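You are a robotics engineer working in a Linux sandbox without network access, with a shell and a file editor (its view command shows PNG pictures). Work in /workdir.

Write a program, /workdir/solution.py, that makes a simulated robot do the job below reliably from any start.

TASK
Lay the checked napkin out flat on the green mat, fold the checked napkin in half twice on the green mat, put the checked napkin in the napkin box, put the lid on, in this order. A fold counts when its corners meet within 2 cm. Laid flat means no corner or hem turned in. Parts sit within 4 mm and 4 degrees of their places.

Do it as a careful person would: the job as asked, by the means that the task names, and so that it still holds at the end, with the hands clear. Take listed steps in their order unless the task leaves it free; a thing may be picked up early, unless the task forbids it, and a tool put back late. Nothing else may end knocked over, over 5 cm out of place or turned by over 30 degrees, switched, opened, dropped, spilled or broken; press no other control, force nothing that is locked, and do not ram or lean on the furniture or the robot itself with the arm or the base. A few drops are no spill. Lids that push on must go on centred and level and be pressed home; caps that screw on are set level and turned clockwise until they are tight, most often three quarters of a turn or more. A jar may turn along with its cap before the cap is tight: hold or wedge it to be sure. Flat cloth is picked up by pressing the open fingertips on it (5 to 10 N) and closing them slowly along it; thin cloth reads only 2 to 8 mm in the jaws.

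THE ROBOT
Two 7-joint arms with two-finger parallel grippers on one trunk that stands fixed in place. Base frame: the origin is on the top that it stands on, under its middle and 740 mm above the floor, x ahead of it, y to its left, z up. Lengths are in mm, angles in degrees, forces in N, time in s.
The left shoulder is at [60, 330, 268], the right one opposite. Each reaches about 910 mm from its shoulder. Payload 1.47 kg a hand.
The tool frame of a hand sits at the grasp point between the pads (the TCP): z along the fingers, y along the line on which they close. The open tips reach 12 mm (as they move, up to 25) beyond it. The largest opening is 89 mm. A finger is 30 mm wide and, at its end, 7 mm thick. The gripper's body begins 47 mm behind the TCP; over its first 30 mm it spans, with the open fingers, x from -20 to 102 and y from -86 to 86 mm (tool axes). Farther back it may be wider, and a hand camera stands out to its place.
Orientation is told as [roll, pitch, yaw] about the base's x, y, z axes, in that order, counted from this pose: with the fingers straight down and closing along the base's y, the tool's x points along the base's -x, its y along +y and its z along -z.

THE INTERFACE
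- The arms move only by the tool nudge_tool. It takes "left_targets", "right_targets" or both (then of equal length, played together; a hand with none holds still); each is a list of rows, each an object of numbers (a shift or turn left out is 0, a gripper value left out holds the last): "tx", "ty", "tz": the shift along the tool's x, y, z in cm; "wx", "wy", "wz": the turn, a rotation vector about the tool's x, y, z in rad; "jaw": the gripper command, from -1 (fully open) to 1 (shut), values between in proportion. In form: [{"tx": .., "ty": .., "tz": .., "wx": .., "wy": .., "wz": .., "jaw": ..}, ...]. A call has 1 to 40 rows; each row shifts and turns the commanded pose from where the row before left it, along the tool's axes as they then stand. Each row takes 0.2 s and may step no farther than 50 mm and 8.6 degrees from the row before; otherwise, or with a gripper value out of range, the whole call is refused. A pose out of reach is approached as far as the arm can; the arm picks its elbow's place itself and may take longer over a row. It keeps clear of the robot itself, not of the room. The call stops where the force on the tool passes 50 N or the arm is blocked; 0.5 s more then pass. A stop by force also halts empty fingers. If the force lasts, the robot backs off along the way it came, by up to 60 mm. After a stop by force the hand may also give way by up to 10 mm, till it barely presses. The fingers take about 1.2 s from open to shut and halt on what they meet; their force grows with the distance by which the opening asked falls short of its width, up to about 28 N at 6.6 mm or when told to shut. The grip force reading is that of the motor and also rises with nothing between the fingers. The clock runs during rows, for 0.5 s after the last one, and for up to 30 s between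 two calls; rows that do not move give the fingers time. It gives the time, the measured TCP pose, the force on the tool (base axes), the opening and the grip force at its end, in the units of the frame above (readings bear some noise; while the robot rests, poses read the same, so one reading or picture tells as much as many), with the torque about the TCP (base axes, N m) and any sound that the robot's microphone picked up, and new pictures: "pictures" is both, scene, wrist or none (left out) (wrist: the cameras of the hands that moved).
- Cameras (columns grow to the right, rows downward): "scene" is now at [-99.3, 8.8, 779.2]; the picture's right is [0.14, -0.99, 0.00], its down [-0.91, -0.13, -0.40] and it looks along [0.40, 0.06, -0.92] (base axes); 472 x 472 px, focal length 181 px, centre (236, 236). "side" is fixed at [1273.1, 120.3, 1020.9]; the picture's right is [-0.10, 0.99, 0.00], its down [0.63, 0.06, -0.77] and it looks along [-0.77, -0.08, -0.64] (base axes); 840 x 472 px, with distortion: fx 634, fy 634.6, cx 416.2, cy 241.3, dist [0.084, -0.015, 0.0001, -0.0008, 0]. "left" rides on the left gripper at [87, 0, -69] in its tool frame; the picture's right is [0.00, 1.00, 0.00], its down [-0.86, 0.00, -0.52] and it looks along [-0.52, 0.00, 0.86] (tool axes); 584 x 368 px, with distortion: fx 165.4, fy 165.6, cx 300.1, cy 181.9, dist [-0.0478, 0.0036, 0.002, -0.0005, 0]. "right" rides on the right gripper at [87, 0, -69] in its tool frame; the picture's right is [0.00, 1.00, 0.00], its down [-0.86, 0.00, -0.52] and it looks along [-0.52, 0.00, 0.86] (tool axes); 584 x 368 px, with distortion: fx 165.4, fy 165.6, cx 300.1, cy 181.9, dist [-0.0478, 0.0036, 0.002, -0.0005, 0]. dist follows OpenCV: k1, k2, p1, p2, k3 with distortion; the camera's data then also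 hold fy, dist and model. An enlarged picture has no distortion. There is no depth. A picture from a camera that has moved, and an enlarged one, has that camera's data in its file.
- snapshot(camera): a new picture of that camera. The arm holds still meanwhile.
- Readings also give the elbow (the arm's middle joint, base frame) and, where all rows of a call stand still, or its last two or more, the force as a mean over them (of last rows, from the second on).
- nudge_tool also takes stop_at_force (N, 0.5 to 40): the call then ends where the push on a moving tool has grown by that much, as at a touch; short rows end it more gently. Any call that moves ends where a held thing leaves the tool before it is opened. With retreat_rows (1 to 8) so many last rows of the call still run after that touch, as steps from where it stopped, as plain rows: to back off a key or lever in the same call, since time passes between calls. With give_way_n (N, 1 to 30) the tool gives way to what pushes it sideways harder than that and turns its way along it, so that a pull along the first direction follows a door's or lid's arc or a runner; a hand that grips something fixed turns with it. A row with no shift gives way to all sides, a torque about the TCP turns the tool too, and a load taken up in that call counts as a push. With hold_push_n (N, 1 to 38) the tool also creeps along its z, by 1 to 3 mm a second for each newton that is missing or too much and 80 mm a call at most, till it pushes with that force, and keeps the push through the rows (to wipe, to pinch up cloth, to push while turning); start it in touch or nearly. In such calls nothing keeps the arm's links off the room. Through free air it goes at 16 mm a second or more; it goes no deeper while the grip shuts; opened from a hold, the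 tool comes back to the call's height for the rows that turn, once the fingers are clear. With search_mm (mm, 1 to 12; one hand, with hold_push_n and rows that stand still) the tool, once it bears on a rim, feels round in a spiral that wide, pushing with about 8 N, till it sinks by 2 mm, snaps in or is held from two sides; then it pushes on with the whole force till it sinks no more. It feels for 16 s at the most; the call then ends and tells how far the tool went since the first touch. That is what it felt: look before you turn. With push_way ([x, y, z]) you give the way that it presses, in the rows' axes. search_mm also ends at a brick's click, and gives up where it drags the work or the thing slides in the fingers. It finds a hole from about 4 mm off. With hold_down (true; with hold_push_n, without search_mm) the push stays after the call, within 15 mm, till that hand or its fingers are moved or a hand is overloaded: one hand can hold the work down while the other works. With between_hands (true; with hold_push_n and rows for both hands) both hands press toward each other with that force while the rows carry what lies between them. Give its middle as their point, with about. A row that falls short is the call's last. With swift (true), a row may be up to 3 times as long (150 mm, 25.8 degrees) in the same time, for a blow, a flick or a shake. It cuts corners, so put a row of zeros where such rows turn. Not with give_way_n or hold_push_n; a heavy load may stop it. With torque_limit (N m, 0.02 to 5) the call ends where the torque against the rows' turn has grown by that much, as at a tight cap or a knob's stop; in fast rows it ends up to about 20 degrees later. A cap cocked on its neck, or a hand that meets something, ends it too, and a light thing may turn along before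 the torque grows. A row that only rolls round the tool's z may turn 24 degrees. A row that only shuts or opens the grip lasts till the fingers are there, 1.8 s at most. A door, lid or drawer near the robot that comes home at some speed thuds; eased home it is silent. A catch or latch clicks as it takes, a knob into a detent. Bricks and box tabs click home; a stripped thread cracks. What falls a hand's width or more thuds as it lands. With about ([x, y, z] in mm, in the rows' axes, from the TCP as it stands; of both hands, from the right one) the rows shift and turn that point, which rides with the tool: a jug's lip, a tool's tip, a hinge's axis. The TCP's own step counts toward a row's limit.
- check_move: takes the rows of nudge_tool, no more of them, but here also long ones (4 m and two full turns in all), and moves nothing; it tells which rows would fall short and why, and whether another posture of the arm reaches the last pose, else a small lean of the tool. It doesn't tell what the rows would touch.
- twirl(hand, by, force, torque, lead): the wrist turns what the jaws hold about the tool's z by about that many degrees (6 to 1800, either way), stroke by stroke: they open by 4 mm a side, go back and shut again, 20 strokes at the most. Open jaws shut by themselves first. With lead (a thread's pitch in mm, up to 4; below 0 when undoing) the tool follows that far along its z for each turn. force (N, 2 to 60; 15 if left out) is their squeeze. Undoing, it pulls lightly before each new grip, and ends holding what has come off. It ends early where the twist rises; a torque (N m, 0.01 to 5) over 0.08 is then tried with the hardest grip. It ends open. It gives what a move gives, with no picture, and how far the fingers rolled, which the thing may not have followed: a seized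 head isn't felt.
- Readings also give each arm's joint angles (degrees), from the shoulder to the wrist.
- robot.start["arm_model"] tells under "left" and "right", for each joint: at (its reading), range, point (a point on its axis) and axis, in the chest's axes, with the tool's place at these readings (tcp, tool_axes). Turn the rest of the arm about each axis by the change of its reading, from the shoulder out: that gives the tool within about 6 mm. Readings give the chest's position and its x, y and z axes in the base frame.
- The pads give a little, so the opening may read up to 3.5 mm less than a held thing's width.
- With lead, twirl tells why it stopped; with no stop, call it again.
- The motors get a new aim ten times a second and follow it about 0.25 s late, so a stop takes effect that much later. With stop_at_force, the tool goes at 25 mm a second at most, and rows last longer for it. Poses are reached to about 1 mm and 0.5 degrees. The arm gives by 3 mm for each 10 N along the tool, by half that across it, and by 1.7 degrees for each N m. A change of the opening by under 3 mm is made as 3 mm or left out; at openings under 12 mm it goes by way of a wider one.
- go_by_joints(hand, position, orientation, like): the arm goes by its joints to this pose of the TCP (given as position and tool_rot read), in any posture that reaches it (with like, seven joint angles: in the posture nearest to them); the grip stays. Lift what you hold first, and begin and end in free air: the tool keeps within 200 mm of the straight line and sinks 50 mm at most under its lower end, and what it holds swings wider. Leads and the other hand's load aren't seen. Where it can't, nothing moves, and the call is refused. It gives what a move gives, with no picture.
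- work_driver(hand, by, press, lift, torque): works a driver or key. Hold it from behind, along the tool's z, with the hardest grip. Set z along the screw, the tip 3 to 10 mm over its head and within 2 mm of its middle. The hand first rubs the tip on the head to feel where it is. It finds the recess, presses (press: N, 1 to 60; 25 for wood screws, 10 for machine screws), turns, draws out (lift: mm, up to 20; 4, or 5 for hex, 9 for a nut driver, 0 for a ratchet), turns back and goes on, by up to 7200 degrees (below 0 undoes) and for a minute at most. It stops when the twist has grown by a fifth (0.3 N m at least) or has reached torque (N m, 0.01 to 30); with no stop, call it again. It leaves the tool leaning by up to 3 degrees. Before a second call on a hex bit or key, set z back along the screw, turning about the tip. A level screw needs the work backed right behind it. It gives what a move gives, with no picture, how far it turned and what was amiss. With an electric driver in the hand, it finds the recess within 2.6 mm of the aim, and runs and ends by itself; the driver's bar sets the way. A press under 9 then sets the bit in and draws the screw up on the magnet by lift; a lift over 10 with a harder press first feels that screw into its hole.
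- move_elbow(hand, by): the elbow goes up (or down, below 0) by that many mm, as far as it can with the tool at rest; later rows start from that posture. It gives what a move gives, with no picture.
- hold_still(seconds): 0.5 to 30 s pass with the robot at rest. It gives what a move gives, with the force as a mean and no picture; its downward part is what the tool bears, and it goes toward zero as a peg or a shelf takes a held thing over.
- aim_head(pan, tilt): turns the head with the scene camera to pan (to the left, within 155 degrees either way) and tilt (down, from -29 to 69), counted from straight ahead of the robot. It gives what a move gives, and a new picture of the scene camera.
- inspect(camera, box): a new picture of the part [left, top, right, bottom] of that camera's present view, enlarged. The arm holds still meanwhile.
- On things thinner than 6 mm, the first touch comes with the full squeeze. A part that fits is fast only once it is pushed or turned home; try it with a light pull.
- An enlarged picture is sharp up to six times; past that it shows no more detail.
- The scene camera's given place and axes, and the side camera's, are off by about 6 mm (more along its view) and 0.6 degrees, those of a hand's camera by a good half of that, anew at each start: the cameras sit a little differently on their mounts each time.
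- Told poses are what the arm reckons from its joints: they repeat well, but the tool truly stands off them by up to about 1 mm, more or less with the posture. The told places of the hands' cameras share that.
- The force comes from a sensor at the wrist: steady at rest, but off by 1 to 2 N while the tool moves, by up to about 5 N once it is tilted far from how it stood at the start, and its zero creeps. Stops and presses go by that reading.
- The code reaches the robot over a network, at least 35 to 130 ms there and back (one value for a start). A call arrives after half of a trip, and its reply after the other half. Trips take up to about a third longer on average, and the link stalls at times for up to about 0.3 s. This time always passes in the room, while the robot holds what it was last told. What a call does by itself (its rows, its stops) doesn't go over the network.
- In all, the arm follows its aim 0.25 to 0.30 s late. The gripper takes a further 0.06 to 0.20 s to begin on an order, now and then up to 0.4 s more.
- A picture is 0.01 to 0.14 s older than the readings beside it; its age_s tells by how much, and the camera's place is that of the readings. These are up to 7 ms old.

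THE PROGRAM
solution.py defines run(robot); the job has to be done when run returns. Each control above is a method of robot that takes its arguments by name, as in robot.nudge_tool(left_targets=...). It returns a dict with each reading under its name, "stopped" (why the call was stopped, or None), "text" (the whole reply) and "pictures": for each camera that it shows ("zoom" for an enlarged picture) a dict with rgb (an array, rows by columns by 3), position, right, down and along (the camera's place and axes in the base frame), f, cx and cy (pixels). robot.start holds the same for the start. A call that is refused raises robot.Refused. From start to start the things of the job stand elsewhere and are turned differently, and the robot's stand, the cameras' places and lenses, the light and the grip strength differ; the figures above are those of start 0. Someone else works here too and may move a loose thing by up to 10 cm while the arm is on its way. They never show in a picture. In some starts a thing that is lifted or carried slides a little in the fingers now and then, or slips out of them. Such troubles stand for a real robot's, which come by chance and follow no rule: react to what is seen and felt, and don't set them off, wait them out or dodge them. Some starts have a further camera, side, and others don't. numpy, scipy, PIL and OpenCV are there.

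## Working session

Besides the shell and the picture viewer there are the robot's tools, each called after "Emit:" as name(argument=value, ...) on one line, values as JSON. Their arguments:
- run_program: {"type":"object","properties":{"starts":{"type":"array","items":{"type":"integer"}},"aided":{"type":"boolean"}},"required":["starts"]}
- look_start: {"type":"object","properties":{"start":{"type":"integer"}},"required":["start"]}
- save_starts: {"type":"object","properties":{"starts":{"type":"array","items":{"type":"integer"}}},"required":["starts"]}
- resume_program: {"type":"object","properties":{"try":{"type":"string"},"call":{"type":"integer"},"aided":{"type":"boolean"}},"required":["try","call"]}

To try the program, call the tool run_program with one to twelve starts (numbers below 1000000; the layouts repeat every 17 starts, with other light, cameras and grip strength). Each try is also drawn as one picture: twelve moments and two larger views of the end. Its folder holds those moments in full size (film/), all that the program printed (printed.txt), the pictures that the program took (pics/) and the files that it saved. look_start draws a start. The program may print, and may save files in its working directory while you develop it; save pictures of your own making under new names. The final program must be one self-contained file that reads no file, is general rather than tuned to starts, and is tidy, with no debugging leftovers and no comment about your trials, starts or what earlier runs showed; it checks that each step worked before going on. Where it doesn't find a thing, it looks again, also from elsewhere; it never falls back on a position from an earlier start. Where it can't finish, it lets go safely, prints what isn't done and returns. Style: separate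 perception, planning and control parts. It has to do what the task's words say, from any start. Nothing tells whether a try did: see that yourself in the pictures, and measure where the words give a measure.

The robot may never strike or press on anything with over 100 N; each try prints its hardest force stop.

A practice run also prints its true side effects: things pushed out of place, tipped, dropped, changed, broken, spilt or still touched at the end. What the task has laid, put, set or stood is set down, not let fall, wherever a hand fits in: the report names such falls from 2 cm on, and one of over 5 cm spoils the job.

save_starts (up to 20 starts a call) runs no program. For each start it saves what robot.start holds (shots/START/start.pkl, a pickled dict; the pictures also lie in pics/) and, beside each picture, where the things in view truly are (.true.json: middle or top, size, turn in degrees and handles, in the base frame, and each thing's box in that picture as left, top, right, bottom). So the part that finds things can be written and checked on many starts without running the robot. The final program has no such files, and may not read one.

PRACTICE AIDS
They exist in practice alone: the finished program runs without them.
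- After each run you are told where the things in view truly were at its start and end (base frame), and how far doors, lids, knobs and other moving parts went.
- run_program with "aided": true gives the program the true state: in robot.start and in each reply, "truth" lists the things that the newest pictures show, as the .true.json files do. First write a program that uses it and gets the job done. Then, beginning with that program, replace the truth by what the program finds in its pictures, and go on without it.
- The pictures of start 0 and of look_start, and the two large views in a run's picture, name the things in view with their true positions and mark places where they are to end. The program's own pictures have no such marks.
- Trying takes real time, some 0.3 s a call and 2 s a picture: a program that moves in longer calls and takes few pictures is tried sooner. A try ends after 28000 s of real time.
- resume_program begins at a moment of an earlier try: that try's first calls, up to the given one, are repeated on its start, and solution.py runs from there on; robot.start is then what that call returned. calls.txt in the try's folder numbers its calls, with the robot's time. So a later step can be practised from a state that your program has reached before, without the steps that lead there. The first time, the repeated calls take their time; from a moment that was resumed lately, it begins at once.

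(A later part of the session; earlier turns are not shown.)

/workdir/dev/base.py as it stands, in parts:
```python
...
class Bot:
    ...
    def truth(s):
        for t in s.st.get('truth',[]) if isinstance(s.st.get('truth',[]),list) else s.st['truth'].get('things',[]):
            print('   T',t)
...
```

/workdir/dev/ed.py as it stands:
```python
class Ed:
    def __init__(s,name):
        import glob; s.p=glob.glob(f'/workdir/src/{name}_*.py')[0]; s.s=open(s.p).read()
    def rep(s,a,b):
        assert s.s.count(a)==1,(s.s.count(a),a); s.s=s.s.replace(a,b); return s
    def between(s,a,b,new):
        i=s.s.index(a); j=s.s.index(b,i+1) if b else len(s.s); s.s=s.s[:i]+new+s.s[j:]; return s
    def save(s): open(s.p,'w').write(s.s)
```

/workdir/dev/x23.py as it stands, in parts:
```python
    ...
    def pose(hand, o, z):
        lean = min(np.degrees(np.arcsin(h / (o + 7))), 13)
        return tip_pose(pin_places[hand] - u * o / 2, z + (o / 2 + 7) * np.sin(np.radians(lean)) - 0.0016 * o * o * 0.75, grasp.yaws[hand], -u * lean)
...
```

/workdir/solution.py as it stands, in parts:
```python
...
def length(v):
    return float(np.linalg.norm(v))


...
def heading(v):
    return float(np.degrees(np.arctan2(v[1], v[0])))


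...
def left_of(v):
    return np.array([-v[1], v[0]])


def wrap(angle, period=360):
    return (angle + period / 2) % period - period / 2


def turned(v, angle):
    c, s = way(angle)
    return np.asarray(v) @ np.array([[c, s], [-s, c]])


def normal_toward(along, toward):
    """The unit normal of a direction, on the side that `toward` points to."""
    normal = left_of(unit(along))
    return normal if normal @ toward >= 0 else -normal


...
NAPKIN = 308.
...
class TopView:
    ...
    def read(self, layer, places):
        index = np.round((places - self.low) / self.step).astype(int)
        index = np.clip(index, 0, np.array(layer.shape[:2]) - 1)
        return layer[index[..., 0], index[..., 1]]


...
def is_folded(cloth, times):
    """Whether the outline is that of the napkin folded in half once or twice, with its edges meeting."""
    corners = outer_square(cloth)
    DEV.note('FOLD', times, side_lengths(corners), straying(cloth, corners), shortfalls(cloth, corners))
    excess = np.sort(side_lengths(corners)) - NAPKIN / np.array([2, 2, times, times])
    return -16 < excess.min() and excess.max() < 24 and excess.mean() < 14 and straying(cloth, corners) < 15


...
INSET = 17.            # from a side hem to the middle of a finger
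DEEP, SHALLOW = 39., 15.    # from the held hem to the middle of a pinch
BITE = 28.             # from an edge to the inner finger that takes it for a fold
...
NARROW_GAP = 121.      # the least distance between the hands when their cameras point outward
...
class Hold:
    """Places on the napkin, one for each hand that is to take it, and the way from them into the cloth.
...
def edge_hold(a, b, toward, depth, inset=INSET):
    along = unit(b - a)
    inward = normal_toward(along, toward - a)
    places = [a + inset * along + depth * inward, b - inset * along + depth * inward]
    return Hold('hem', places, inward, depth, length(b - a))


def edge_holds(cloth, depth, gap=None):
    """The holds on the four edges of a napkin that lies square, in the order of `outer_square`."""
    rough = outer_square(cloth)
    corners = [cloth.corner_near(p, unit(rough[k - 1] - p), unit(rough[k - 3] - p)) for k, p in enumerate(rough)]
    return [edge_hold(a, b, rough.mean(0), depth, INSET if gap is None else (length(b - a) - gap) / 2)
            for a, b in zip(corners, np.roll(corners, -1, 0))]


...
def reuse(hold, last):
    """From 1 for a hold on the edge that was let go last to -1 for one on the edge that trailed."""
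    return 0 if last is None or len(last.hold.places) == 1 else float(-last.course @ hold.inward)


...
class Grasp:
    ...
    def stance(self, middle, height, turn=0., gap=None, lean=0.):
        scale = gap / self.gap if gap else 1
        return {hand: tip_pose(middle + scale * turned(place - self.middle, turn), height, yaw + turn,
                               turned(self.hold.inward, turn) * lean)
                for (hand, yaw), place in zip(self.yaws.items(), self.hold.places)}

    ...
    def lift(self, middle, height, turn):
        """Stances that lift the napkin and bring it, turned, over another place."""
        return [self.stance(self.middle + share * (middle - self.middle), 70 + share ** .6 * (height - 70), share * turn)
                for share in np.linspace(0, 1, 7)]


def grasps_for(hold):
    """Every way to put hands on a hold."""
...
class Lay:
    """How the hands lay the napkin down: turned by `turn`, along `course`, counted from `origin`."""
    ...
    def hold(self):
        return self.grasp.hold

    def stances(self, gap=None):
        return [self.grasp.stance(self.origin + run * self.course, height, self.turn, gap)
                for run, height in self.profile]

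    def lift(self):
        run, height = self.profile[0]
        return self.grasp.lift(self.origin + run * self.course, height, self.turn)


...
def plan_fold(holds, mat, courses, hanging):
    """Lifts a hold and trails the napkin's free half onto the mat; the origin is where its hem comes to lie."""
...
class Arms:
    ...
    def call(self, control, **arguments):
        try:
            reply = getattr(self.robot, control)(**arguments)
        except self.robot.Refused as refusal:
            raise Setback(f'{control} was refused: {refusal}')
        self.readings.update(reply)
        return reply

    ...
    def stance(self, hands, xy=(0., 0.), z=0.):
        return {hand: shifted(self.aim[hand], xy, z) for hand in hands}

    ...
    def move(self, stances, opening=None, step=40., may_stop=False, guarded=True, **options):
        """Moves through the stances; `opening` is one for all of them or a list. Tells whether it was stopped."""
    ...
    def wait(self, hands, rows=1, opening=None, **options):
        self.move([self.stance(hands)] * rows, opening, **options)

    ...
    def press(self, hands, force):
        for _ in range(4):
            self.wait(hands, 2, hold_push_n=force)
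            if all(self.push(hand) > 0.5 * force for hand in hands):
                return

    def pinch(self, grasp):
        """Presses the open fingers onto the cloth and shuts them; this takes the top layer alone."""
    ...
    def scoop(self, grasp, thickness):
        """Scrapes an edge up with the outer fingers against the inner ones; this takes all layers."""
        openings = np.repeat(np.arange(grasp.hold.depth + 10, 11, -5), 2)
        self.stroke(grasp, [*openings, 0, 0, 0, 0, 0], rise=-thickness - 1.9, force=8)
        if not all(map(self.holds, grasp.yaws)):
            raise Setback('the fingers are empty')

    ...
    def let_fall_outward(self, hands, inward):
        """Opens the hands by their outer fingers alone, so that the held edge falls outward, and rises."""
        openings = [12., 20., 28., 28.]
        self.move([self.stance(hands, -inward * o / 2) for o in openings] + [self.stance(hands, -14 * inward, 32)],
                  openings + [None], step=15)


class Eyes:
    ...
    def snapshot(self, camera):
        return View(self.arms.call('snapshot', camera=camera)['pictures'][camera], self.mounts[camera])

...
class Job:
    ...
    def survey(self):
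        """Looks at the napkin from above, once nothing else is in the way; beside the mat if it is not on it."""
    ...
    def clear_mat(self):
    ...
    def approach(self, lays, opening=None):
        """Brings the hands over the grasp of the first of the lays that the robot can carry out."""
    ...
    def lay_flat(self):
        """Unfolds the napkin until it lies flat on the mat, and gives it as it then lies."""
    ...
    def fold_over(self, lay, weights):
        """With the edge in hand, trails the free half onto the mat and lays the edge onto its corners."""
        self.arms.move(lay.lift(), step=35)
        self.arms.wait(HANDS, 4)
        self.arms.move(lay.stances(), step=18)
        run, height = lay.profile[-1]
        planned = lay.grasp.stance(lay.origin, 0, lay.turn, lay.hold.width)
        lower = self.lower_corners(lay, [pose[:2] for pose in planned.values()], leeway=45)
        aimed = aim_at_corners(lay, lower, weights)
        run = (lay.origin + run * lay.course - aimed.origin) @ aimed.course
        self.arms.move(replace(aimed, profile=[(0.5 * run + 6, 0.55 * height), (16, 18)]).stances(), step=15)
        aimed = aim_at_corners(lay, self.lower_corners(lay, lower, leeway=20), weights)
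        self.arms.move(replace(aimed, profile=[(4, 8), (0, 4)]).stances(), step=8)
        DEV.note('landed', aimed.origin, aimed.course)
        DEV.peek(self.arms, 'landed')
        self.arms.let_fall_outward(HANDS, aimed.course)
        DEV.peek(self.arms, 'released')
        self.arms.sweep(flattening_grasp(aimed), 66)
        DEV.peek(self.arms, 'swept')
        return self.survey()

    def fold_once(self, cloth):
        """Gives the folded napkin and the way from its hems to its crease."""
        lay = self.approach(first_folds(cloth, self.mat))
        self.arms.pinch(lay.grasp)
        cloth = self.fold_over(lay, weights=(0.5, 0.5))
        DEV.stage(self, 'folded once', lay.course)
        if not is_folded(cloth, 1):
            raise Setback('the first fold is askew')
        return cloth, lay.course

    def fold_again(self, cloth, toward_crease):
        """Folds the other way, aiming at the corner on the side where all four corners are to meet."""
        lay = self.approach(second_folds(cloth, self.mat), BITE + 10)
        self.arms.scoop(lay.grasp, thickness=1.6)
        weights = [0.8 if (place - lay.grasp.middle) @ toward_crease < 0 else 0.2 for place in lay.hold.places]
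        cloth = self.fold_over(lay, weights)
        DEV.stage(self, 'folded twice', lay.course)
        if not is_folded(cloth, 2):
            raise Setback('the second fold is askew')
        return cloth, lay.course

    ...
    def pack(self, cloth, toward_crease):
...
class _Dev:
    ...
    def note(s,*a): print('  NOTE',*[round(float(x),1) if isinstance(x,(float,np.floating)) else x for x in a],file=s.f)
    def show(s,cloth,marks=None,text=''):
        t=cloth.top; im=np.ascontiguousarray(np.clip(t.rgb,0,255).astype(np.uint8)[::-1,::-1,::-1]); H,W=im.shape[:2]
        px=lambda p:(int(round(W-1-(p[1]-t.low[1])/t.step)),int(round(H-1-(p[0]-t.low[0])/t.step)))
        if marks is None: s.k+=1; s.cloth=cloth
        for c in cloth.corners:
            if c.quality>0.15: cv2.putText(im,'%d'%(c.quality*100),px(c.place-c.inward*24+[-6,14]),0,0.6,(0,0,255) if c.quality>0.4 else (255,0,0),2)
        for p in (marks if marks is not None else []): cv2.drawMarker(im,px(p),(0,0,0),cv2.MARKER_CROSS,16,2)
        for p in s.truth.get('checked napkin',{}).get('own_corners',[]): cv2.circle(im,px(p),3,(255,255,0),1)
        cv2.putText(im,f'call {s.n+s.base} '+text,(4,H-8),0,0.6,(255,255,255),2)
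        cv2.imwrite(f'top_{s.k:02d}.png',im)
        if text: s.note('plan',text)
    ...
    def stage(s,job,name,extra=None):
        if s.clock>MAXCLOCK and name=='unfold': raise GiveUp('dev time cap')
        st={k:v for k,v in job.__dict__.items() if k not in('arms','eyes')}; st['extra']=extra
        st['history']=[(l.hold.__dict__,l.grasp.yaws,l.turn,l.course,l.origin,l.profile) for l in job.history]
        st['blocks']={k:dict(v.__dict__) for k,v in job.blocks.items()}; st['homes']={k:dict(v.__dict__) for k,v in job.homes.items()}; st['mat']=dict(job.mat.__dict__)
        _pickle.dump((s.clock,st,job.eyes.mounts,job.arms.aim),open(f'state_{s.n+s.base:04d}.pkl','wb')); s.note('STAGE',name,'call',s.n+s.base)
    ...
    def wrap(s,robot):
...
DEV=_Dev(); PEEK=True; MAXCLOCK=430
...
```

```bash
cd /workdir; cat src/b_see.py
```

```text
# ======================================================================================
# Perception
# ======================================================================================

NAPKIN = 308.
BOX = Block(np.zeros(2), 0., side=202., top=40.)
LID = Block(np.zeros(2), 0., side=212., top=24.)
BOX_INSIDE = 196.


class View:
    """A picture with its camera; `mount` corrects the camera's place and turn in its own axes."""

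    def __init__(self, picture, mount=np.zeros(6)):
        axes = np.array([picture[name] for name in ('right', 'down', 'along')], float)
        self.picture = picture
        self.origin = np.asarray(picture['position'], float) + mount[:3] @ axes
        self.axes = Rotation.from_rotvec(mount[3:], degrees=True).as_matrix() @ axes

    def project(self, points):
        lens = self.picture
        x, y, z = np.moveaxis((np.asarray(points, float) - self.origin) @ self.axes.T, -1, 0)
        z = np.where(z > 0.35 * np.hypot(x, y), z, np.nan)
        x, y = x / z, y / z
        k1, k2, p1, p2, k3 = lens.get('dist', np.zeros(5))
        r = x * x + y * y
        gain = 1 + k1 * r + k2 * r ** 2 + k3 * r ** 3
        u = x * gain + 2 * p1 * x * y + p2 * (r + 2 * x * x)
        v = y * gain + p1 * (r + 2 * y * y) + 2 * p2 * x * y
        return np.stack([lens['f'] * u + lens['cx'], lens.get('fy', lens['f']) * v + lens['cy']], -1)

    def colours(self, pixels):
        """The colours at a grid of pixels; black outside the picture."""
        pixels = np.nan_to_num(pixels, nan=-9).astype(np.float32) - 0.5
        return cv2.remap(self.picture['rgb'].astype(np.float32), pixels[..., 0], pixels[..., 1],
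                         cv2.INTER_LINEAR)


class TopView:
    """A picture mapped onto a level plane; rows run along x and columns along y."""

    def __init__(self, view, low, high, z=0., step=1.):
        self.low, self.step = np.asarray(low, float), step
        self.xy = np.stack(np.meshgrid(np.arange(low[0], high[0], step), np.arange(low[1], high[1], step),
                                       indexing='ij'), -1)
        self.rgb = view.colours(view.project(at_height(self.xy, z)))
        self.seen = self.rgb.sum(-1) > 0

    def places(self, contour):
        return self.low + contour.reshape(-1, 2)[:, ::-1] * self.step

    def inside(self, polygon):
        pixels = np.round((polygon - self.low)[:, ::-1] / self.step).astype(np.int32)
        return cv2.fillPoly(np.zeros(self.seen.shape, np.uint8), [pixels], 1) > 0

    def read(self, layer, places):
        index = np.round((places - self.low) / self.step).astype(int)
        index = np.clip(index, 0, np.array(layer.shape[:2]) - 1)
        return layer[index[..., 0], index[..., 1]]


def greenness(rgb):
    return (rgb[..., 1] - rgb[..., 0]) / (rgb.sum(-1) + 20)


def blueness(rgb):
    return (rgb[..., 2] - np.maximum(rgb[..., 0], rgb[..., 1])) / (rgb.sum(-1) + 20)


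def warmth(rgb):
    return (rgb[..., 0] - rgb[..., 2]) / (rgb.sum(-1) + 20)


def is_blue(rgb):
    return (blueness(rgb) > -0.005) & (warmth(rgb) < -0.06)


def is_green(rgb):
    return (greenness(rgb) > 0.05) & (blueness(rgb) < -0.015)


def tidy(mask, operation, size):
    kernel = cv2.getStructuringElement(cv2.MORPH_ELLIPSE, (size, size))
    return cv2.morphologyEx(mask.astype(np.uint8), operation, kernel) > 0


def largest_contour(mask):
    contours = cv2.findContours(mask.astype(np.uint8), cv2.RETR_EXTERNAL, cv2.CHAIN_APPROX_NONE)[0]
    return max(contours, key=cv2.contourArea, default=None)


# ----- mat, box and lid ---------------------------------------------------------------

TABLE_LOW, TABLE_HIGH = (-30, -780), (840, 780)


@dataclass
class Mat:
    low: np.ndarray
    high: np.ndarray

    @property
    def centre(self):
        return (self.low + self.high) / 2

    def margin(self, points):
        """How far the outermost of the points lies inside the mat."""
        return float(min((points - self.low).min(), (self.high - points).min()))


def find_mat(view):
    top = TopView(view, TABLE_LOW, TABLE_HIGH, step=3.)
    green = tidy(is_green(cv2.GaussianBlur(top.rgb, (0, 0), 1)), cv2.MORPH_OPEN, 3)
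    contour = largest_contour(tidy(green, cv2.MORPH_DILATE, 31))
    if contour is None:
        return None
    places = top.xy[green & top.inside(top.places(contour))]
    mat = Mat(np.percentile(places, 0.2, 0) - top.step, np.percentile(places, 99.8, 0) + top.step)
    return mat if min(mat.high - mat.low) > 380 else None


def find_blocks(view):
    """The rough places of the box and the lid, by name, as far as the view shows them."""
    top = TopView(view, TABLE_LOW, TABLE_HIGH, z=LID.top + 6, step=4.)
    blue = is_blue(top.rgb).astype(np.float32)
    best, best_yaw = np.zeros_like(blue), np.zeros_like(blue)
    grid = np.stack(np.meshgrid(*[np.arange(-46, 47) * top.step] * 2, indexing='ij'), -1)
    for yaw in range(0, 90, 3):
        out = np.abs(turned(grid, -yaw)).max(-1)
        rim, around = (out > 84) & (out < 105), (out > 109) & (out < 128)
        pattern = (rim / rim.sum() - 0.5 * around / around.sum()).astype(np.float32)
        match = cv2.filter2D(blue, -1, pattern, borderType=cv2.BORDER_CONSTANT)
        best_yaw[match > best] = yaw
        best = np.maximum(best, match)
    found = {}
    for _ in range(2):
        peak = np.unravel_index(best.argmax(), best.shape)
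        if best[peak] < 0.42:
            break
        centre, yaw = top.xy[peak], float(best_yaw[peak])
        name = 'lid' if has_ribbon(top, centre, yaw) else 'box'
        found.setdefault(name, replace(LID if name == 'lid' else BOX, centre=centre, yaw=yaw))
        best[np.linalg.norm(top.xy - centre, axis=-1) < 190] = 0
    return found


def has_ribbon(top, centre, yaw):
    """Whether a bright cross runs over a blue square."""
    blue = is_blue(top.rgb)
    bright = ~blue & ~is_green(top.rgb) & (top.rgb.sum(-1) > 120)
    runs, offsets = np.arange(30, 80, 4)[:, None, None], np.arange(-28, 29, 4)[None, :, None]
    arms = fields = 0
    for along in (way(yaw + 90 * k) for k in range(4)):
        arms += top.read(bright, centre + runs * along + offsets * left_of(along)).any(1).mean() > 0.7
        fields += top.read(blue, centre + (48 + offsets / 3) * (along + left_of(along))).mean() > 0.7
    return arms >= 3 and fields >= 2


def block_edges(view, block, reach):
    """Where the outline of a blue block runs in a picture, within `reach` mm of where it is expected.

    Gives, for each find, the two vertices and the share between them, the pixel and its normal.
    """
    vertices = block.vertices()
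    foot = view.origin[:2]
    shadow = foot + (vertices[:, :2] - foot) * (view.origin[2] / (view.origin[2] - vertices[:, 2:]))
    hull = cv2.convexHull(shadow.astype(np.float32), returnPoints=False)[:, 0]
    finds = []
    for a, b in zip(hull, np.roll(hull, -1)):
        if a % 4 == b % 4:
            continue
        shares = np.linspace(0.06, 0.94, 30)
        points = vertices[a] + shares[:, None] * (vertices[b] - vertices[a])
        outward = at_height(normal_toward((vertices[b] - vertices[a])[:2], points[15, :2] - block.centre), 0)
        pixels = view.project(points)
        tangent = view.project(points + unit(vertices[b] - vertices[a])) - pixels
        outer = view.project(points + outward) - pixels
        for share, pixel, along, out in zip(shares, pixels, tangent, outer):
            if np.isfinite([pixel, along, out]).all():
                normal = normal_toward(along, out)
                shift = blue_step(view, pixel, normal, max(reach * (out @ normal), 2.))
                if shift is not None:
                    finds.append((a, b, share, *(pixel + shift * normal), *normal))
    return np.array(finds).reshape(-1, 7)


def blue_step(view, pixel, normal, reach):
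    """How many pixels along a normal blue gives way to another colour, or None."""
    steps = np.arange(-reach - 3, reach + 3.01, 0.25)
    rgb = view.colours((pixel + steps[:, None] * normal)[None])[0]
    blue, lit = is_blue(rgb), rgb.sum(-1) > 45
    ends = [i for i in range(10, len(steps) - 11)
            if blue[i - 6:i + 1].all() and not blue[i + 1:i + 9].any() and lit[i + 10]]
    if not ends:
        return None
    i = min(ends, key=lambda k: abs(steps[k]))
    span = rgb[i - 9:i + 10]
    inner, outer = span[:2].mean(0), span[-2:].mean(0)
    mix = (span - inner) @ (outer - inner) / max((outer - inner) @ (outer - inner), 1.)
    return steps[i + 9] + 0.125 - 0.25 * np.clip(mix, 0, 1).sum()


def edge_misfit(view, block, finds):
    vertices = block.vertices()
    a, b = vertices[finds[:, 0].astype(int)], vertices[finds[:, 1].astype(int)]
    pixels = view.project(a + finds[:, 2:3] * (b - a))
    return np.nan_to_num(((pixels - finds[:, 3:5]) * finds[:, 5:7]).sum(1), nan=200.)


def fit_block(pictures, block, mount, calibrate=False, reaches=(30, 12, 5, 3)):
    """Fits a block to its outline in the pictures, and with `calibrate` the camera's mount too.

    Gives the block and the mount, or None where too little of the outline agrees.
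    """
    def unpack(x):
        fitted = replace(block, centre=block.centre + x[:2], yaw=block.yaw + x[2], side=block.side + x[3])
        return fitted, mount + x[4:] if calibrate else mount

    def misfit(x):
        fitted, corrected = unpack(x)
        parts = [edge_misfit(View(p, corrected), fitted, f) for p, f in zip(pictures, finds)]
        return np.concatenate(parts + [x[3:] * prior])

    prior = np.array([1.] + ([0.15] * 3 + [1.5] * 3) * calibrate)
    x = np.zeros(3 + len(prior))
    for reach in reaches:
        fitted, corrected = unpack(x)
        finds = [block_edges(View(p, corrected), fitted, reach) for p in pictures]
        if sum(map(len, finds)) < 30:
            return None
        x = least_squares(misfit, x, loss='soft_l1' if reach > 10 else 'cauchy', f_scale=0.5).x
    agreeing = np.vstack(finds)[np.abs(misfit(x)[:-len(prior)]) < 1.5]
    sides = np.bincount(agreeing[:, 0].astype(int) % 4, minlength=4)
    return unpack(x) if np.sort(sides)[1] >= 6 else None


def clutter(view, polygon, ignored):
    """The share of a patch of the table, outside an ignored one, on which something is seen to stand."""
    top = TopView(view, polygon.min(0), polygon.max(0), step=5.)
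    patch = top.inside(polygon) & ~top.inside(ignored) & (top.rgb.sum(-1) > 200)
    bare = tidy((warmth(top.rgb) > 0.05) | is_green(top.rgb), cv2.MORPH_CLOSE, 3)
    return float((patch & ~bare).sum() / top.inside(polygon).sum())


# ----- napkin -------------------------------------------------------------------------

OUTLINE_STEP = 2.


@dataclass
class Corner:
    """A tip of the cloth's outline; `quality` tells how much it looks like a corner of the napkin."""
    place: np.ndarray
    index: int
    back: np.ndarray
    ahead: np.ndarray
    angle: float
    quality: float

    @property
    def inward(self):
        return unit(self.back + self.ahead)

    @property
    def clear(self):
        return self.quality > 0.4


@dataclass
class Cloth:
    """The napkin from above; its outline runs anticlockwise."""
    top: TopView
    mask: np.ndarray
    outline: np.ndarray
    weave: np.ndarray
    corners: list = field(default_factory=list)

    @property
    def share(self):
        """How much of the flat napkin's area it covers."""
        return float(self.mask.sum() * self.top.step ** 2) / NAPKIN ** 2

    @property
    def centre(self):
        return self.top.xy[self.mask].mean(0)

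    def along_outline(self, index, start, stop):
        """The outline from `start` to `stop` mm after the point `index`; before it where negative."""
        steps = np.arange(start, stop + np.sign(stop - start), np.sign(stop - start) * OUTLINE_STEP)
        return self.outline[(index + np.round(steps / OUTLINE_STEP).astype(int)) % len(self.outline)]

    def covers(self, places):
        return self.top.read(self.mask, np.asarray(places))

    def run_to_edge(self, starts, direction):
        """How far lines from the starts mostly run before they leave the cloth."""
        steps = np.arange(0, 130, 0.5)
        on_cloth = self.covers(starts[:, None] + steps[:, None] * direction) & (steps < steps[-1])
        return float(np.median(steps[on_cloth.argmin(1)]))

    def corner_near(self, place, inward_a, inward_b, leeway=20):
        """Where the two edges meet that leave a corner near a place roughly along the given ways."""
        for depth, nearest in ((leeway + 10, leeway), (25, 10), (25, 8)):
            offsets = np.arange(nearest, nearest + 27, 3)[:, None]
            for along, across in ((inward_a, inward_b), (inward_b, inward_a)):
                place = place + (depth - self.run_to_edge(place + depth * along + offsets * across, -along)) * along
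        return place

    def weave_at(self, place, radius=30):
        near = self.weave[np.linalg.norm(self.top.xy - place, axis=-1) < radius]
        return near.sum() / (np.abs(near).sum() + 1e-6)

    def follows_checks(self, place, along):
        """From 1 where the checks round a place run with a direction to -1 where they run aslant."""
        return float((self.weave_at(place) * np.exp(-4j * np.radians(heading(along)))).real)

    def along_checks(self, place, along):
        """The run of the checks round a place that is nearest to a direction."""
        return turned(along, wrap(np.angle(self.weave_at(place), deg=True) / 4 - heading(along), 90))


def cloth_mask(top, mat):
    """Where the napkin is: told from the mat by its colour, and from the wood by its pale checks."""
    rgb = cv2.GaussianBlur(top.rgb, (0, 0), 0.8)
    depth = np.minimum((top.xy - mat.low).min(-1), (mat.high - top.xy).min(-1))
    green = is_green(rgb) & (depth > 0)
    if not green.any():
        return np.zeros_like(green)
    limit = 0.3 * np.median(greenness(rgb)[green])
    not_mat = (greenness(rgb) < limit) & (warmth(rgb) > -0.02) & (rgb.sum(-1) > 60)
    mask = not_mat & (depth > 6)
    wood = (depth < -12) & (warmth(rgb) > 0.1)
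    if wood.any():
        pale = not_mat & (depth <= 6) & (warmth(rgb) < 0.55 * np.median(warmth(rgb)[wood]))
        pale = tidy(pale, cv2.MORPH_OPEN, 9)
        mask |= tidy(mask | pale, cv2.MORPH_CLOSE, 35) & not_mat & (depth <= 6)
    for shoulder in SHOULDER.values():
        mask &= np.linalg.norm(top.xy - shoulder, axis=-1) > 95
    return tidy(tidy(mask, cv2.MORPH_OPEN, 5), cv2.MORPH_CLOSE, 5)


def find_cloth(view, mat, z=1., window=None):
    top = TopView(view, *(window or (mat.low - 30, mat.high + 30)), z)
    contour = largest_contour(cloth_mask(top, mat))
    if contour is None or cv2.contourArea(contour) < 2500:
        return None
    mask = cv2.drawContours(np.zeros(top.seen.shape, np.uint8), [contour], -1, 1, -1) > 0
    cloth = Cloth(top, mask, even_outline(top.places(contour)), weave_of(top, mask))
    cloth.corners = find_corners(cloth)
    return cloth


def even_outline(points):
    if np.sum(points[:, 0] * np.roll(points[:, 1], -1) - points[:, 1] * np.roll(points[:, 0], -1)) < 0:
        points = points[::-1]
    points = sum(np.roll(points, k, 0) for k in range(-2, 3)) / 5
    run = np.concatenate([[0], np.cumsum(np.linalg.norm(np.diff(points, axis=0), axis=1))])
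    steps = np.arange(0, run[-1], OUTLINE_STEP)
    return np.stack([np.interp(steps, run, points[:, k]) for k in range(2)], 1)


def weave_of(top, mask):
    """The run of the checks at each place: a complex number with four times their heading."""
    shade = cv2.GaussianBlur(np.log(top.rgb[..., 1:].sum(-1) + 20), (0, 0), 1.5)
    slope = cv2.Sobel(shade, cv2.CV_32F, 0, 1) + 1j * cv2.Sobel(shade, cv2.CV_32F, 1, 0)
    inner = tidy(mask, cv2.MORPH_ERODE, 11)
    strength = np.minimum(np.abs(slope), np.percentile(np.abs(slope)[mask], 85)) ** 2
    return inner * strength * np.exp(4j * np.angle(slope))


def find_corners(cloth):
    outline, span = cloth.outline, int(26 / OUTLINE_STEP)
    back, ahead = np.roll(outline, span, 0) - outline, np.roll(outline, -span, 0) - outline
    angles = np.degrees(np.arctan2(back[:, 1], back[:, 0]) - np.arctan2(ahead[:, 1], ahead[:, 0])) % 360
    sharpest = np.min([np.roll(angles, k) for k in range(-span, span + 1)], 0)
    corners = []
    for index in np.flatnonzero((angles == sharpest) & (angles < 145)):
        (a, way_a, rough_a), (b, way_b, rough_b) = (
            fit_line(cloth.along_outline(index, sign * 6, sign * 42)) for sign in (-1, 1))
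        angle = (heading(way_a) - heading(way_b)) % 360
        place = crossing(a, way_a, b, way_b)
        blunt = length(place - outline[index])
        checks = cloth.follows_checks(outline[index] + 32 * unit(way_a + way_b),
                                      turned(unit(way_a + way_b), 45))
        quality = (np.exp(-((angle - 90) / 24) ** 2 - (max(rough_a, rough_b) / 2.5) ** 2 - (blunt / 10) ** 2)
                   * np.clip(0.4 + checks, 0, 1))
        corners.append(Corner(place if blunt < 5 else outline[index], index, way_a, way_b, angle, quality))
    return corners


def outer_square(cloth):
    """The corners, anticlockwise, of the four straight lines that the outline mostly runs along."""
    rough = cv2.boxPoints(cv2.minAreaRect(cloth.outline.astype(np.float32))).astype(float)
    if left_of(rough[1] - rough[0]) @ (rough[2] - rough[1]) < 0:
        rough = rough[::-1]
    sides = list(zip(rough, np.roll(rough, -1, 0)))
    nearest = np.argmin([distance_to_segment(cloth.outline, a, b) for a, b in sides], 0)
    lines = []
    for k, (a, b) in enumerate(sides):
        points = cloth.outline[nearest == k]
        if len(points) < 10:
            return rough
        line = cv2.fitLine(points.astype(np.float32), cv2.DIST_HUBER, 0, 0.01, 0.01)[:, 0].astype(float)
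        lines.append((line[2:], line[:2]))
    return np.array([crossing(*lines[k - 1], *lines[k]) for k in range(4)])


def side_lengths(corners):
    return np.linalg.norm(np.roll(corners, -1, 0) - corners, axis=1)


def straying(cloth, corners):
    """How far the outline strays from a quadrangle."""
    to_sides = [distance_to_segment(cloth.outline, a, b) for a, b in zip(corners, np.roll(corners, -1, 0))]
    return float(np.min(to_sides, 0).max())


def shortfalls(cloth, corners):
    """How far short the outline falls of each corner of a quadrangle."""
    return np.linalg.norm(cloth.outline[:, None] - corners, axis=-1).min(0)


def unevenness(cloth):
    """By how much the outline misses that of the flat napkin; zero or less with no corner or hem turned in."""
    corners = outer_square(cloth)
    skew = abs(length(corners[0] - corners[2]) - length(corners[1] - corners[3]))
    DEV.note('flat?', side_lengths(corners), 'stray', straying(cloth, corners), 'short', shortfalls(cloth, corners), 'skew', skew, 'share', round(cloth.share, 2).__repr__())
    return max(NAPKIN - 7 - side_lengths(corners).min(), straying(cloth, corners) - 8,
               shortfalls(cloth, corners).max() - 10, (skew - 25) / 3)


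def is_folded(cloth, times):
    """Whether the outline is that of the napkin folded in half once or twice, with its edges meeting."""
    corners = outer_square(cloth)
    DEV.note('FOLD', times, side_lengths(corners), straying(cloth, corners), shortfalls(cloth, corners))
    excess = np.sort(side_lengths(corners)) - NAPKIN / np.array([2, 2, times, times])
    return -16 < excess.min() and excess.max() < 24 and excess.mean() < 14 and straying(cloth, corners) < 15


def lies_in_box(view, box):
    """Whether the twice folded napkin lies on the floor of the box, seen from above."""
    top = TopView(view, box.centre - 150, box.centre + 150, box.top)
    warm = top.inside(replace(box, side=BOX_INSIDE + 2).corners()) & (warmth(top.rgb) > -0.02)
    contour = largest_contour(tidy(warm, cv2.MORPH_OPEN, 7))
    if contour is None:
        return False
    outline = turned(top.places(contour) - box.centre, -box.yaw).astype(np.float32)
    scale = (view.origin[2] - 8) / (view.origin[2] - box.top)
    size = scale * np.array(cv2.minAreaRect(outline)[1])
    filled = scale ** 2 * cv2.contourArea(outline) / max(size.prod(), 1)
    DEV.note('PACK', size, round(filled, 2).__repr__(), np.abs(outline).max())
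    return np.abs(outline).max() < BOX_INSIDE / 2 - 1 and size.min() > 135 and size.max() < 184 and filled > 0.8
```

```bash
cd /workdir/dev; cat > e1.py <<'E'
from ed import Ed
c=Ed('c')
c.rep("return min(reach, from_base, twist, pose[0] - 140)","return min(reach, from_base, twist, pose[0] - np.interp(pose[2], (100, 250), (140, 85)))")
c.rep("""    closing: list = None                # the lines on which the fingers shut, if not the inward one
""","""    closing: list = None                # the lines on which the fingers shut, if not the inward one
    inset: float = INSET                # how far the places lie from the ends of that edge
""")
c.rep("def edge_hold(a, b, toward, depth, inset=INSET):\n","def edge_hold(a, b, toward, depth, inset=None):\n    inset = HEM_INSET if inset is None else inset\n")
c.rep("return Hold('hem', places, inward, depth, length(b - a))","return Hold('hem', places, inward, depth, length(b - a), inset=inset)")
c.rep("depth, INSET if gap is None else","depth, None if gap is None else")
c.rep("DEEP, SHALLOW = 39., 15.","HEM_INSET = 17.\nDEEP, SHALLOW = 39., 15.")
c.rep("lay.stances(hold.width - 2 * INSET))","lay.stances(hold.width - 2 * hold.inset))")
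c.rep("profile = [(-35, hanging + 24), (-25, hanging + 6), (65, hanging - 42), (170, hanging - NAPKIN / 2 + 7)]",
      "profile = [(-70, hanging + 22), (-60, hanging + 2), (0, hanging - 18), (90, hanging - 42), (200, hanging - 147)]")
c.rep("edges = [edge_hold(apex, end, cloth.centre, DEEP) for","edges = [edge_hold(apex, end, cloth.centre, DEEP, INSET) for")
c.save()
e=Ed('e')
e.rep("lay.hold.width - 2 * INSET + 14","lay.hold.width - 2 * lay.hold.inset + 14")
e.save()
E
python3 e1.py
cat > x28.py <<'E'

X0={0:363.1,1:400.4,2:426.8,3:380.6,4:336.1,5:350.9,6:435.9,7:359.4,8:428.4,9:363.8,10:436.8,11:372.8,12:387.8,13:348.1,14:373.3,15:345.5,16:359.8}
VAR={0:(17,'Z','press','1Z','press'),1:(45,'Z','press','1Z','fall'),2:(17,'Z','fall','1C','fall'),3:(45,'Z','fall','1C','press'),
     4:(17,'O','press','2Z','press'),5:(45,'O','press','2Z','fall'),7:(30,'Z','press','1Z','press'),8:(17,'C','fall','1Z','fall'),
     9:(45,'C','press','1Z','press'),12:(30,'O','fall','2Z','press'),6:(30,'Z','fall','1Z','fall'),10:(45,'Z','press','1Z','press')}
MAXCLOCK=310
def true_corners(job,tag,box=(150,90,450,300),hand='left'):
    d=job.arms.call('inspect',camera=hand,box=list(box)); cv2.imwrite(f'peek_{DEV.n+DEV.base:04d}_{tag}_{hand[0]}.png',d['pictures']['zoom']['rgb'][:,:,::-1])
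    return np.array(DEV.truth['checked napkin']['own_corners'],float)
def rel(C,o,c,tag):
    DEV.note('REL',tag,np.round(np.c_[(C[:,:2]-o)@c,(C[:,:2]-o)@left_of(c),C[:,2]]).astype(int).tolist())
def release(job,hands,inward,how):
    a=job.arms
    if how=='fall': a.let_fall_outward(hands,inward); return
    a.press(hands,3)
    op=[12.,19.,26.,33.,33.]
    a.move([a.stance(hands,-inward*o/2) for o in op]+[a.stance(hands,-inward*16.5,32)],op+[None],step=15)
def do_fold(job,lay,mode,how,tag,thick=None,w=(0.5,0.5)):
    a=job.arms; hands=list(lay.grasp.yaws); g=lay.grasp
    C0=np.array(DEV.truth['checked napkin']['own_corners'],float)
    order=np.argsort((C0[:,:2]-g.middle)@lay.hold.inward); low=order[2:]; rel(C0[order],g.middle,lay.hold.inward,tag+' before')
    a.pinch(g) if thick is None else a.scoop(g,thick)
    short=12 if how=='fall' else 22
    if mode=='C':
        o=C0[low,:2].mean(0); c=-lay.hold.inward
        o=g.middle+((o-g.middle)@c)*c
        prof=[(255,45),(200,95),(147,122),(95,98),(45,50),(short+6,14),(short,4)]
        a.move(Lay(g,0,c,o,prof).stances(),step=18)
    else:
        a.move(lay.lift(),step=35); a.wait(hands,4)
        rel(true_corners(job,tag+'hang',(100,40,500,330),hands[0])[order],lay.origin,lay.course,tag+' hanging')
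        a.move(lay.stances(),step=18)
        for h in hands: v=job.eyes.snapshot(h); _pickle.dump((v.picture,job.eyes.mounts[h],a.aim,DEV.truth['checked napkin']),open(f'turn_{tag}_{h}.pkl','wb')); DEV.save(v,tag+'turn_'+h[0])
        C=np.array(DEV.truth['checked napkin']['own_corners'],float); rel(C[order],lay.origin,lay.course,tag+' turn')
        o=C[low,:2].mean(0); c=lay.course; skew=0
        if thick is None:
            skew=np.clip(wrap(heading(normal_toward(C[low[0],:2]-C[low[1],:2],c))-heading(c)),-8,8); c=turned(c,skew)
        else:
            side=normal_toward(c,-job.toward_turned); o=o-side*(lay.hold.width/2-4)
        run,height=lay.profile[-1]; run=(lay.origin+run*lay.course-o)@c
        a.move(Lay(g,lay.turn+skew,c,o,[(0.5*(run+short)+6,0.55*height),(short+16,18),(short+4,8),(short,4)]).stances(),step=15)
    rel(true_corners(job,tag+'landed',hand=hands[0])[order],o,c,tag+' landed')
    release(job,hands,c,how)
    rel(true_corners(job,tag+'released',hand=hands[0])[order],o,c,tag+' released')
    cloth=job.survey()
    C=np.array(DEV.truth['checked napkin']['own_corners'],float); rel(C[order],o,c,tag+' end')
    D=np.linalg.norm(C[:,None]-C,axis=-1)
    DEV.note('RESULT',tag,mode,how,np.round(np.sort(D[np.triu_indices(4,1)])).astype(int).tolist(),'top',DEV.truth['checked napkin']['top_z'])
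    return cloth,c
def experiment(robot):
    global HEM_INSET
    S=min(X0,key=lambda s:abs(X0[s]-robot.start['left_position'][0])); inset,m1,r1,m2,r2=VAR[S]; HEM_INSET=float(inset)
    DEV.note('VARIANT',S,VAR[S])
    job=Job(robot); job.clear_mat()
    try: cloth=job.lay_flat()
    except GiveUp:
        cloth=job.survey()
        if cloth.share<0.85: return
    DEV.stage(job,'flat')
    last=job.history[-1]
    holds=sorted(edge_holds(cloth,SHALLOW if m1!='C' else BITE),key=lambda h:-reuse(h,last))[:1]
    if m1=='C':
        lay=job.approach((Lay(g,0,holds[0].inward,g.middle,[(0,60),(150,120),(290,0)]) for g in grasps_for(holds[0])),BITE+10)
    else:
        lay=job.approach(plan_fold(holds,job.mat,(0,180) if m1=='Z' else (55,-55,125,-125),NAPKIN-BITE))
    cloth,toward=do_fold(job,lay,m1[0],r1,'f1',0.8 if m1=='C' else None)
    DEV.stage(job,'folded once',toward); is_folded(cloth,1)
    holds=[h for h in edge_holds(cloth,BITE,NARROW_GAP) if h.width<0.7*NAPKIN]
    if m2[0]=='1': holds=[replace(h,places=[np.mean(h.places,0)]) for h in holds]
    if m2=='1C':
        lay=job.approach((Lay(g,0,h.inward,g.middle,[(0,60),(150,120),(290,0)]) for h in holds for g in grasps_for(h)),BITE+10)
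    else:
        lay=job.approach(plan_fold(holds,job.mat,(90,-90,0,180) if m2=='1Z' else (0,180,15,-15,165,-165),NAPKIN-BITE),BITE+10)
    job.toward_turned=turned(toward,lay.turn)
    cloth,toward=do_fold(job,lay,m2[1],r2,'f2',1.6)
    DEV.stage(job,'folded twice',toward); is_folded(cloth,2)
    try: job.pack(cloth,toward)
    except Setback as s: DEV.note('SETBACK',s)
    C=np.array(DEV.truth['checked napkin']['own_corners'],float); D=np.linalg.norm(C[:,None]-C,axis=-1)
    DEV.note('RESULT packed',np.round(np.sort(D[np.triu_indices(4,1)])).astype(int).tolist(),'top',DEV.truth['checked napkin']['top_z'])
E
cd ..; python3 dev/build.py dev/x28.py; python3 -c "
import ast;ast.parse(open('solution.py').read())"; tail -5 solution.py; cat dev/build.py; cat dev/sum.sh
```

```text
1953 lines
    DEV.stage(job,'folded twice',toward); is_folded(cloth,2)
    try: job.pack(cloth,toward)
    except Setback as s: DEV.note('SETBACK',s)
    C=np.array(DEV.truth['checked napkin']['own_corners'],float); D=np.linalg.norm(C[:,None]-C,axis=-1)
    DEV.note('RESULT packed',np.round(np.sort(D[np.triu_indices(4,1)])).astype(int).tolist(),'top',DEV.truth['checked napkin']['top_z'])
import sys,glob,re
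src=''.join(open(f).read() for f in sorted(glob.glob('/workdir/src/?_*.py')))
if len(sys.argv)>1 and sys.argv[1]=='final':
    src=''.join(l for l in src.splitlines(True) if 'DEV.' not in l)
else:
    src+=open('/workdir/dev/hook.py').read()
    if len(sys.argv)>1: src+=open(sys.argv[1]).read()
compile(src,'solution.py','exec'); open('/workdir/solution.py','w').write(src); print(len(src.splitlines()),'lines')
#!/bin/bash
# usage: sum.sh RUN starts...
r=$1; shift
for s in "$@"; do echo "=== $s"; grep -E "NOTE (plan|gap|SETBACK|TROUBLE|flat|FOLD|lower|landed|skirt|STAGE [^u]|EXC|PACK|LID|MOVED)|TRUE napkin \[|^    !" runs/${r}_start$s/log.txt | grep -v "changed by as much" | grep -v "every row is in reach" | sed -e 's/  NOTE //; s/  TRUE napkin /   T /; s/; the commanded pose.*//; s/, /,/g' | cut -c1-150; done
```

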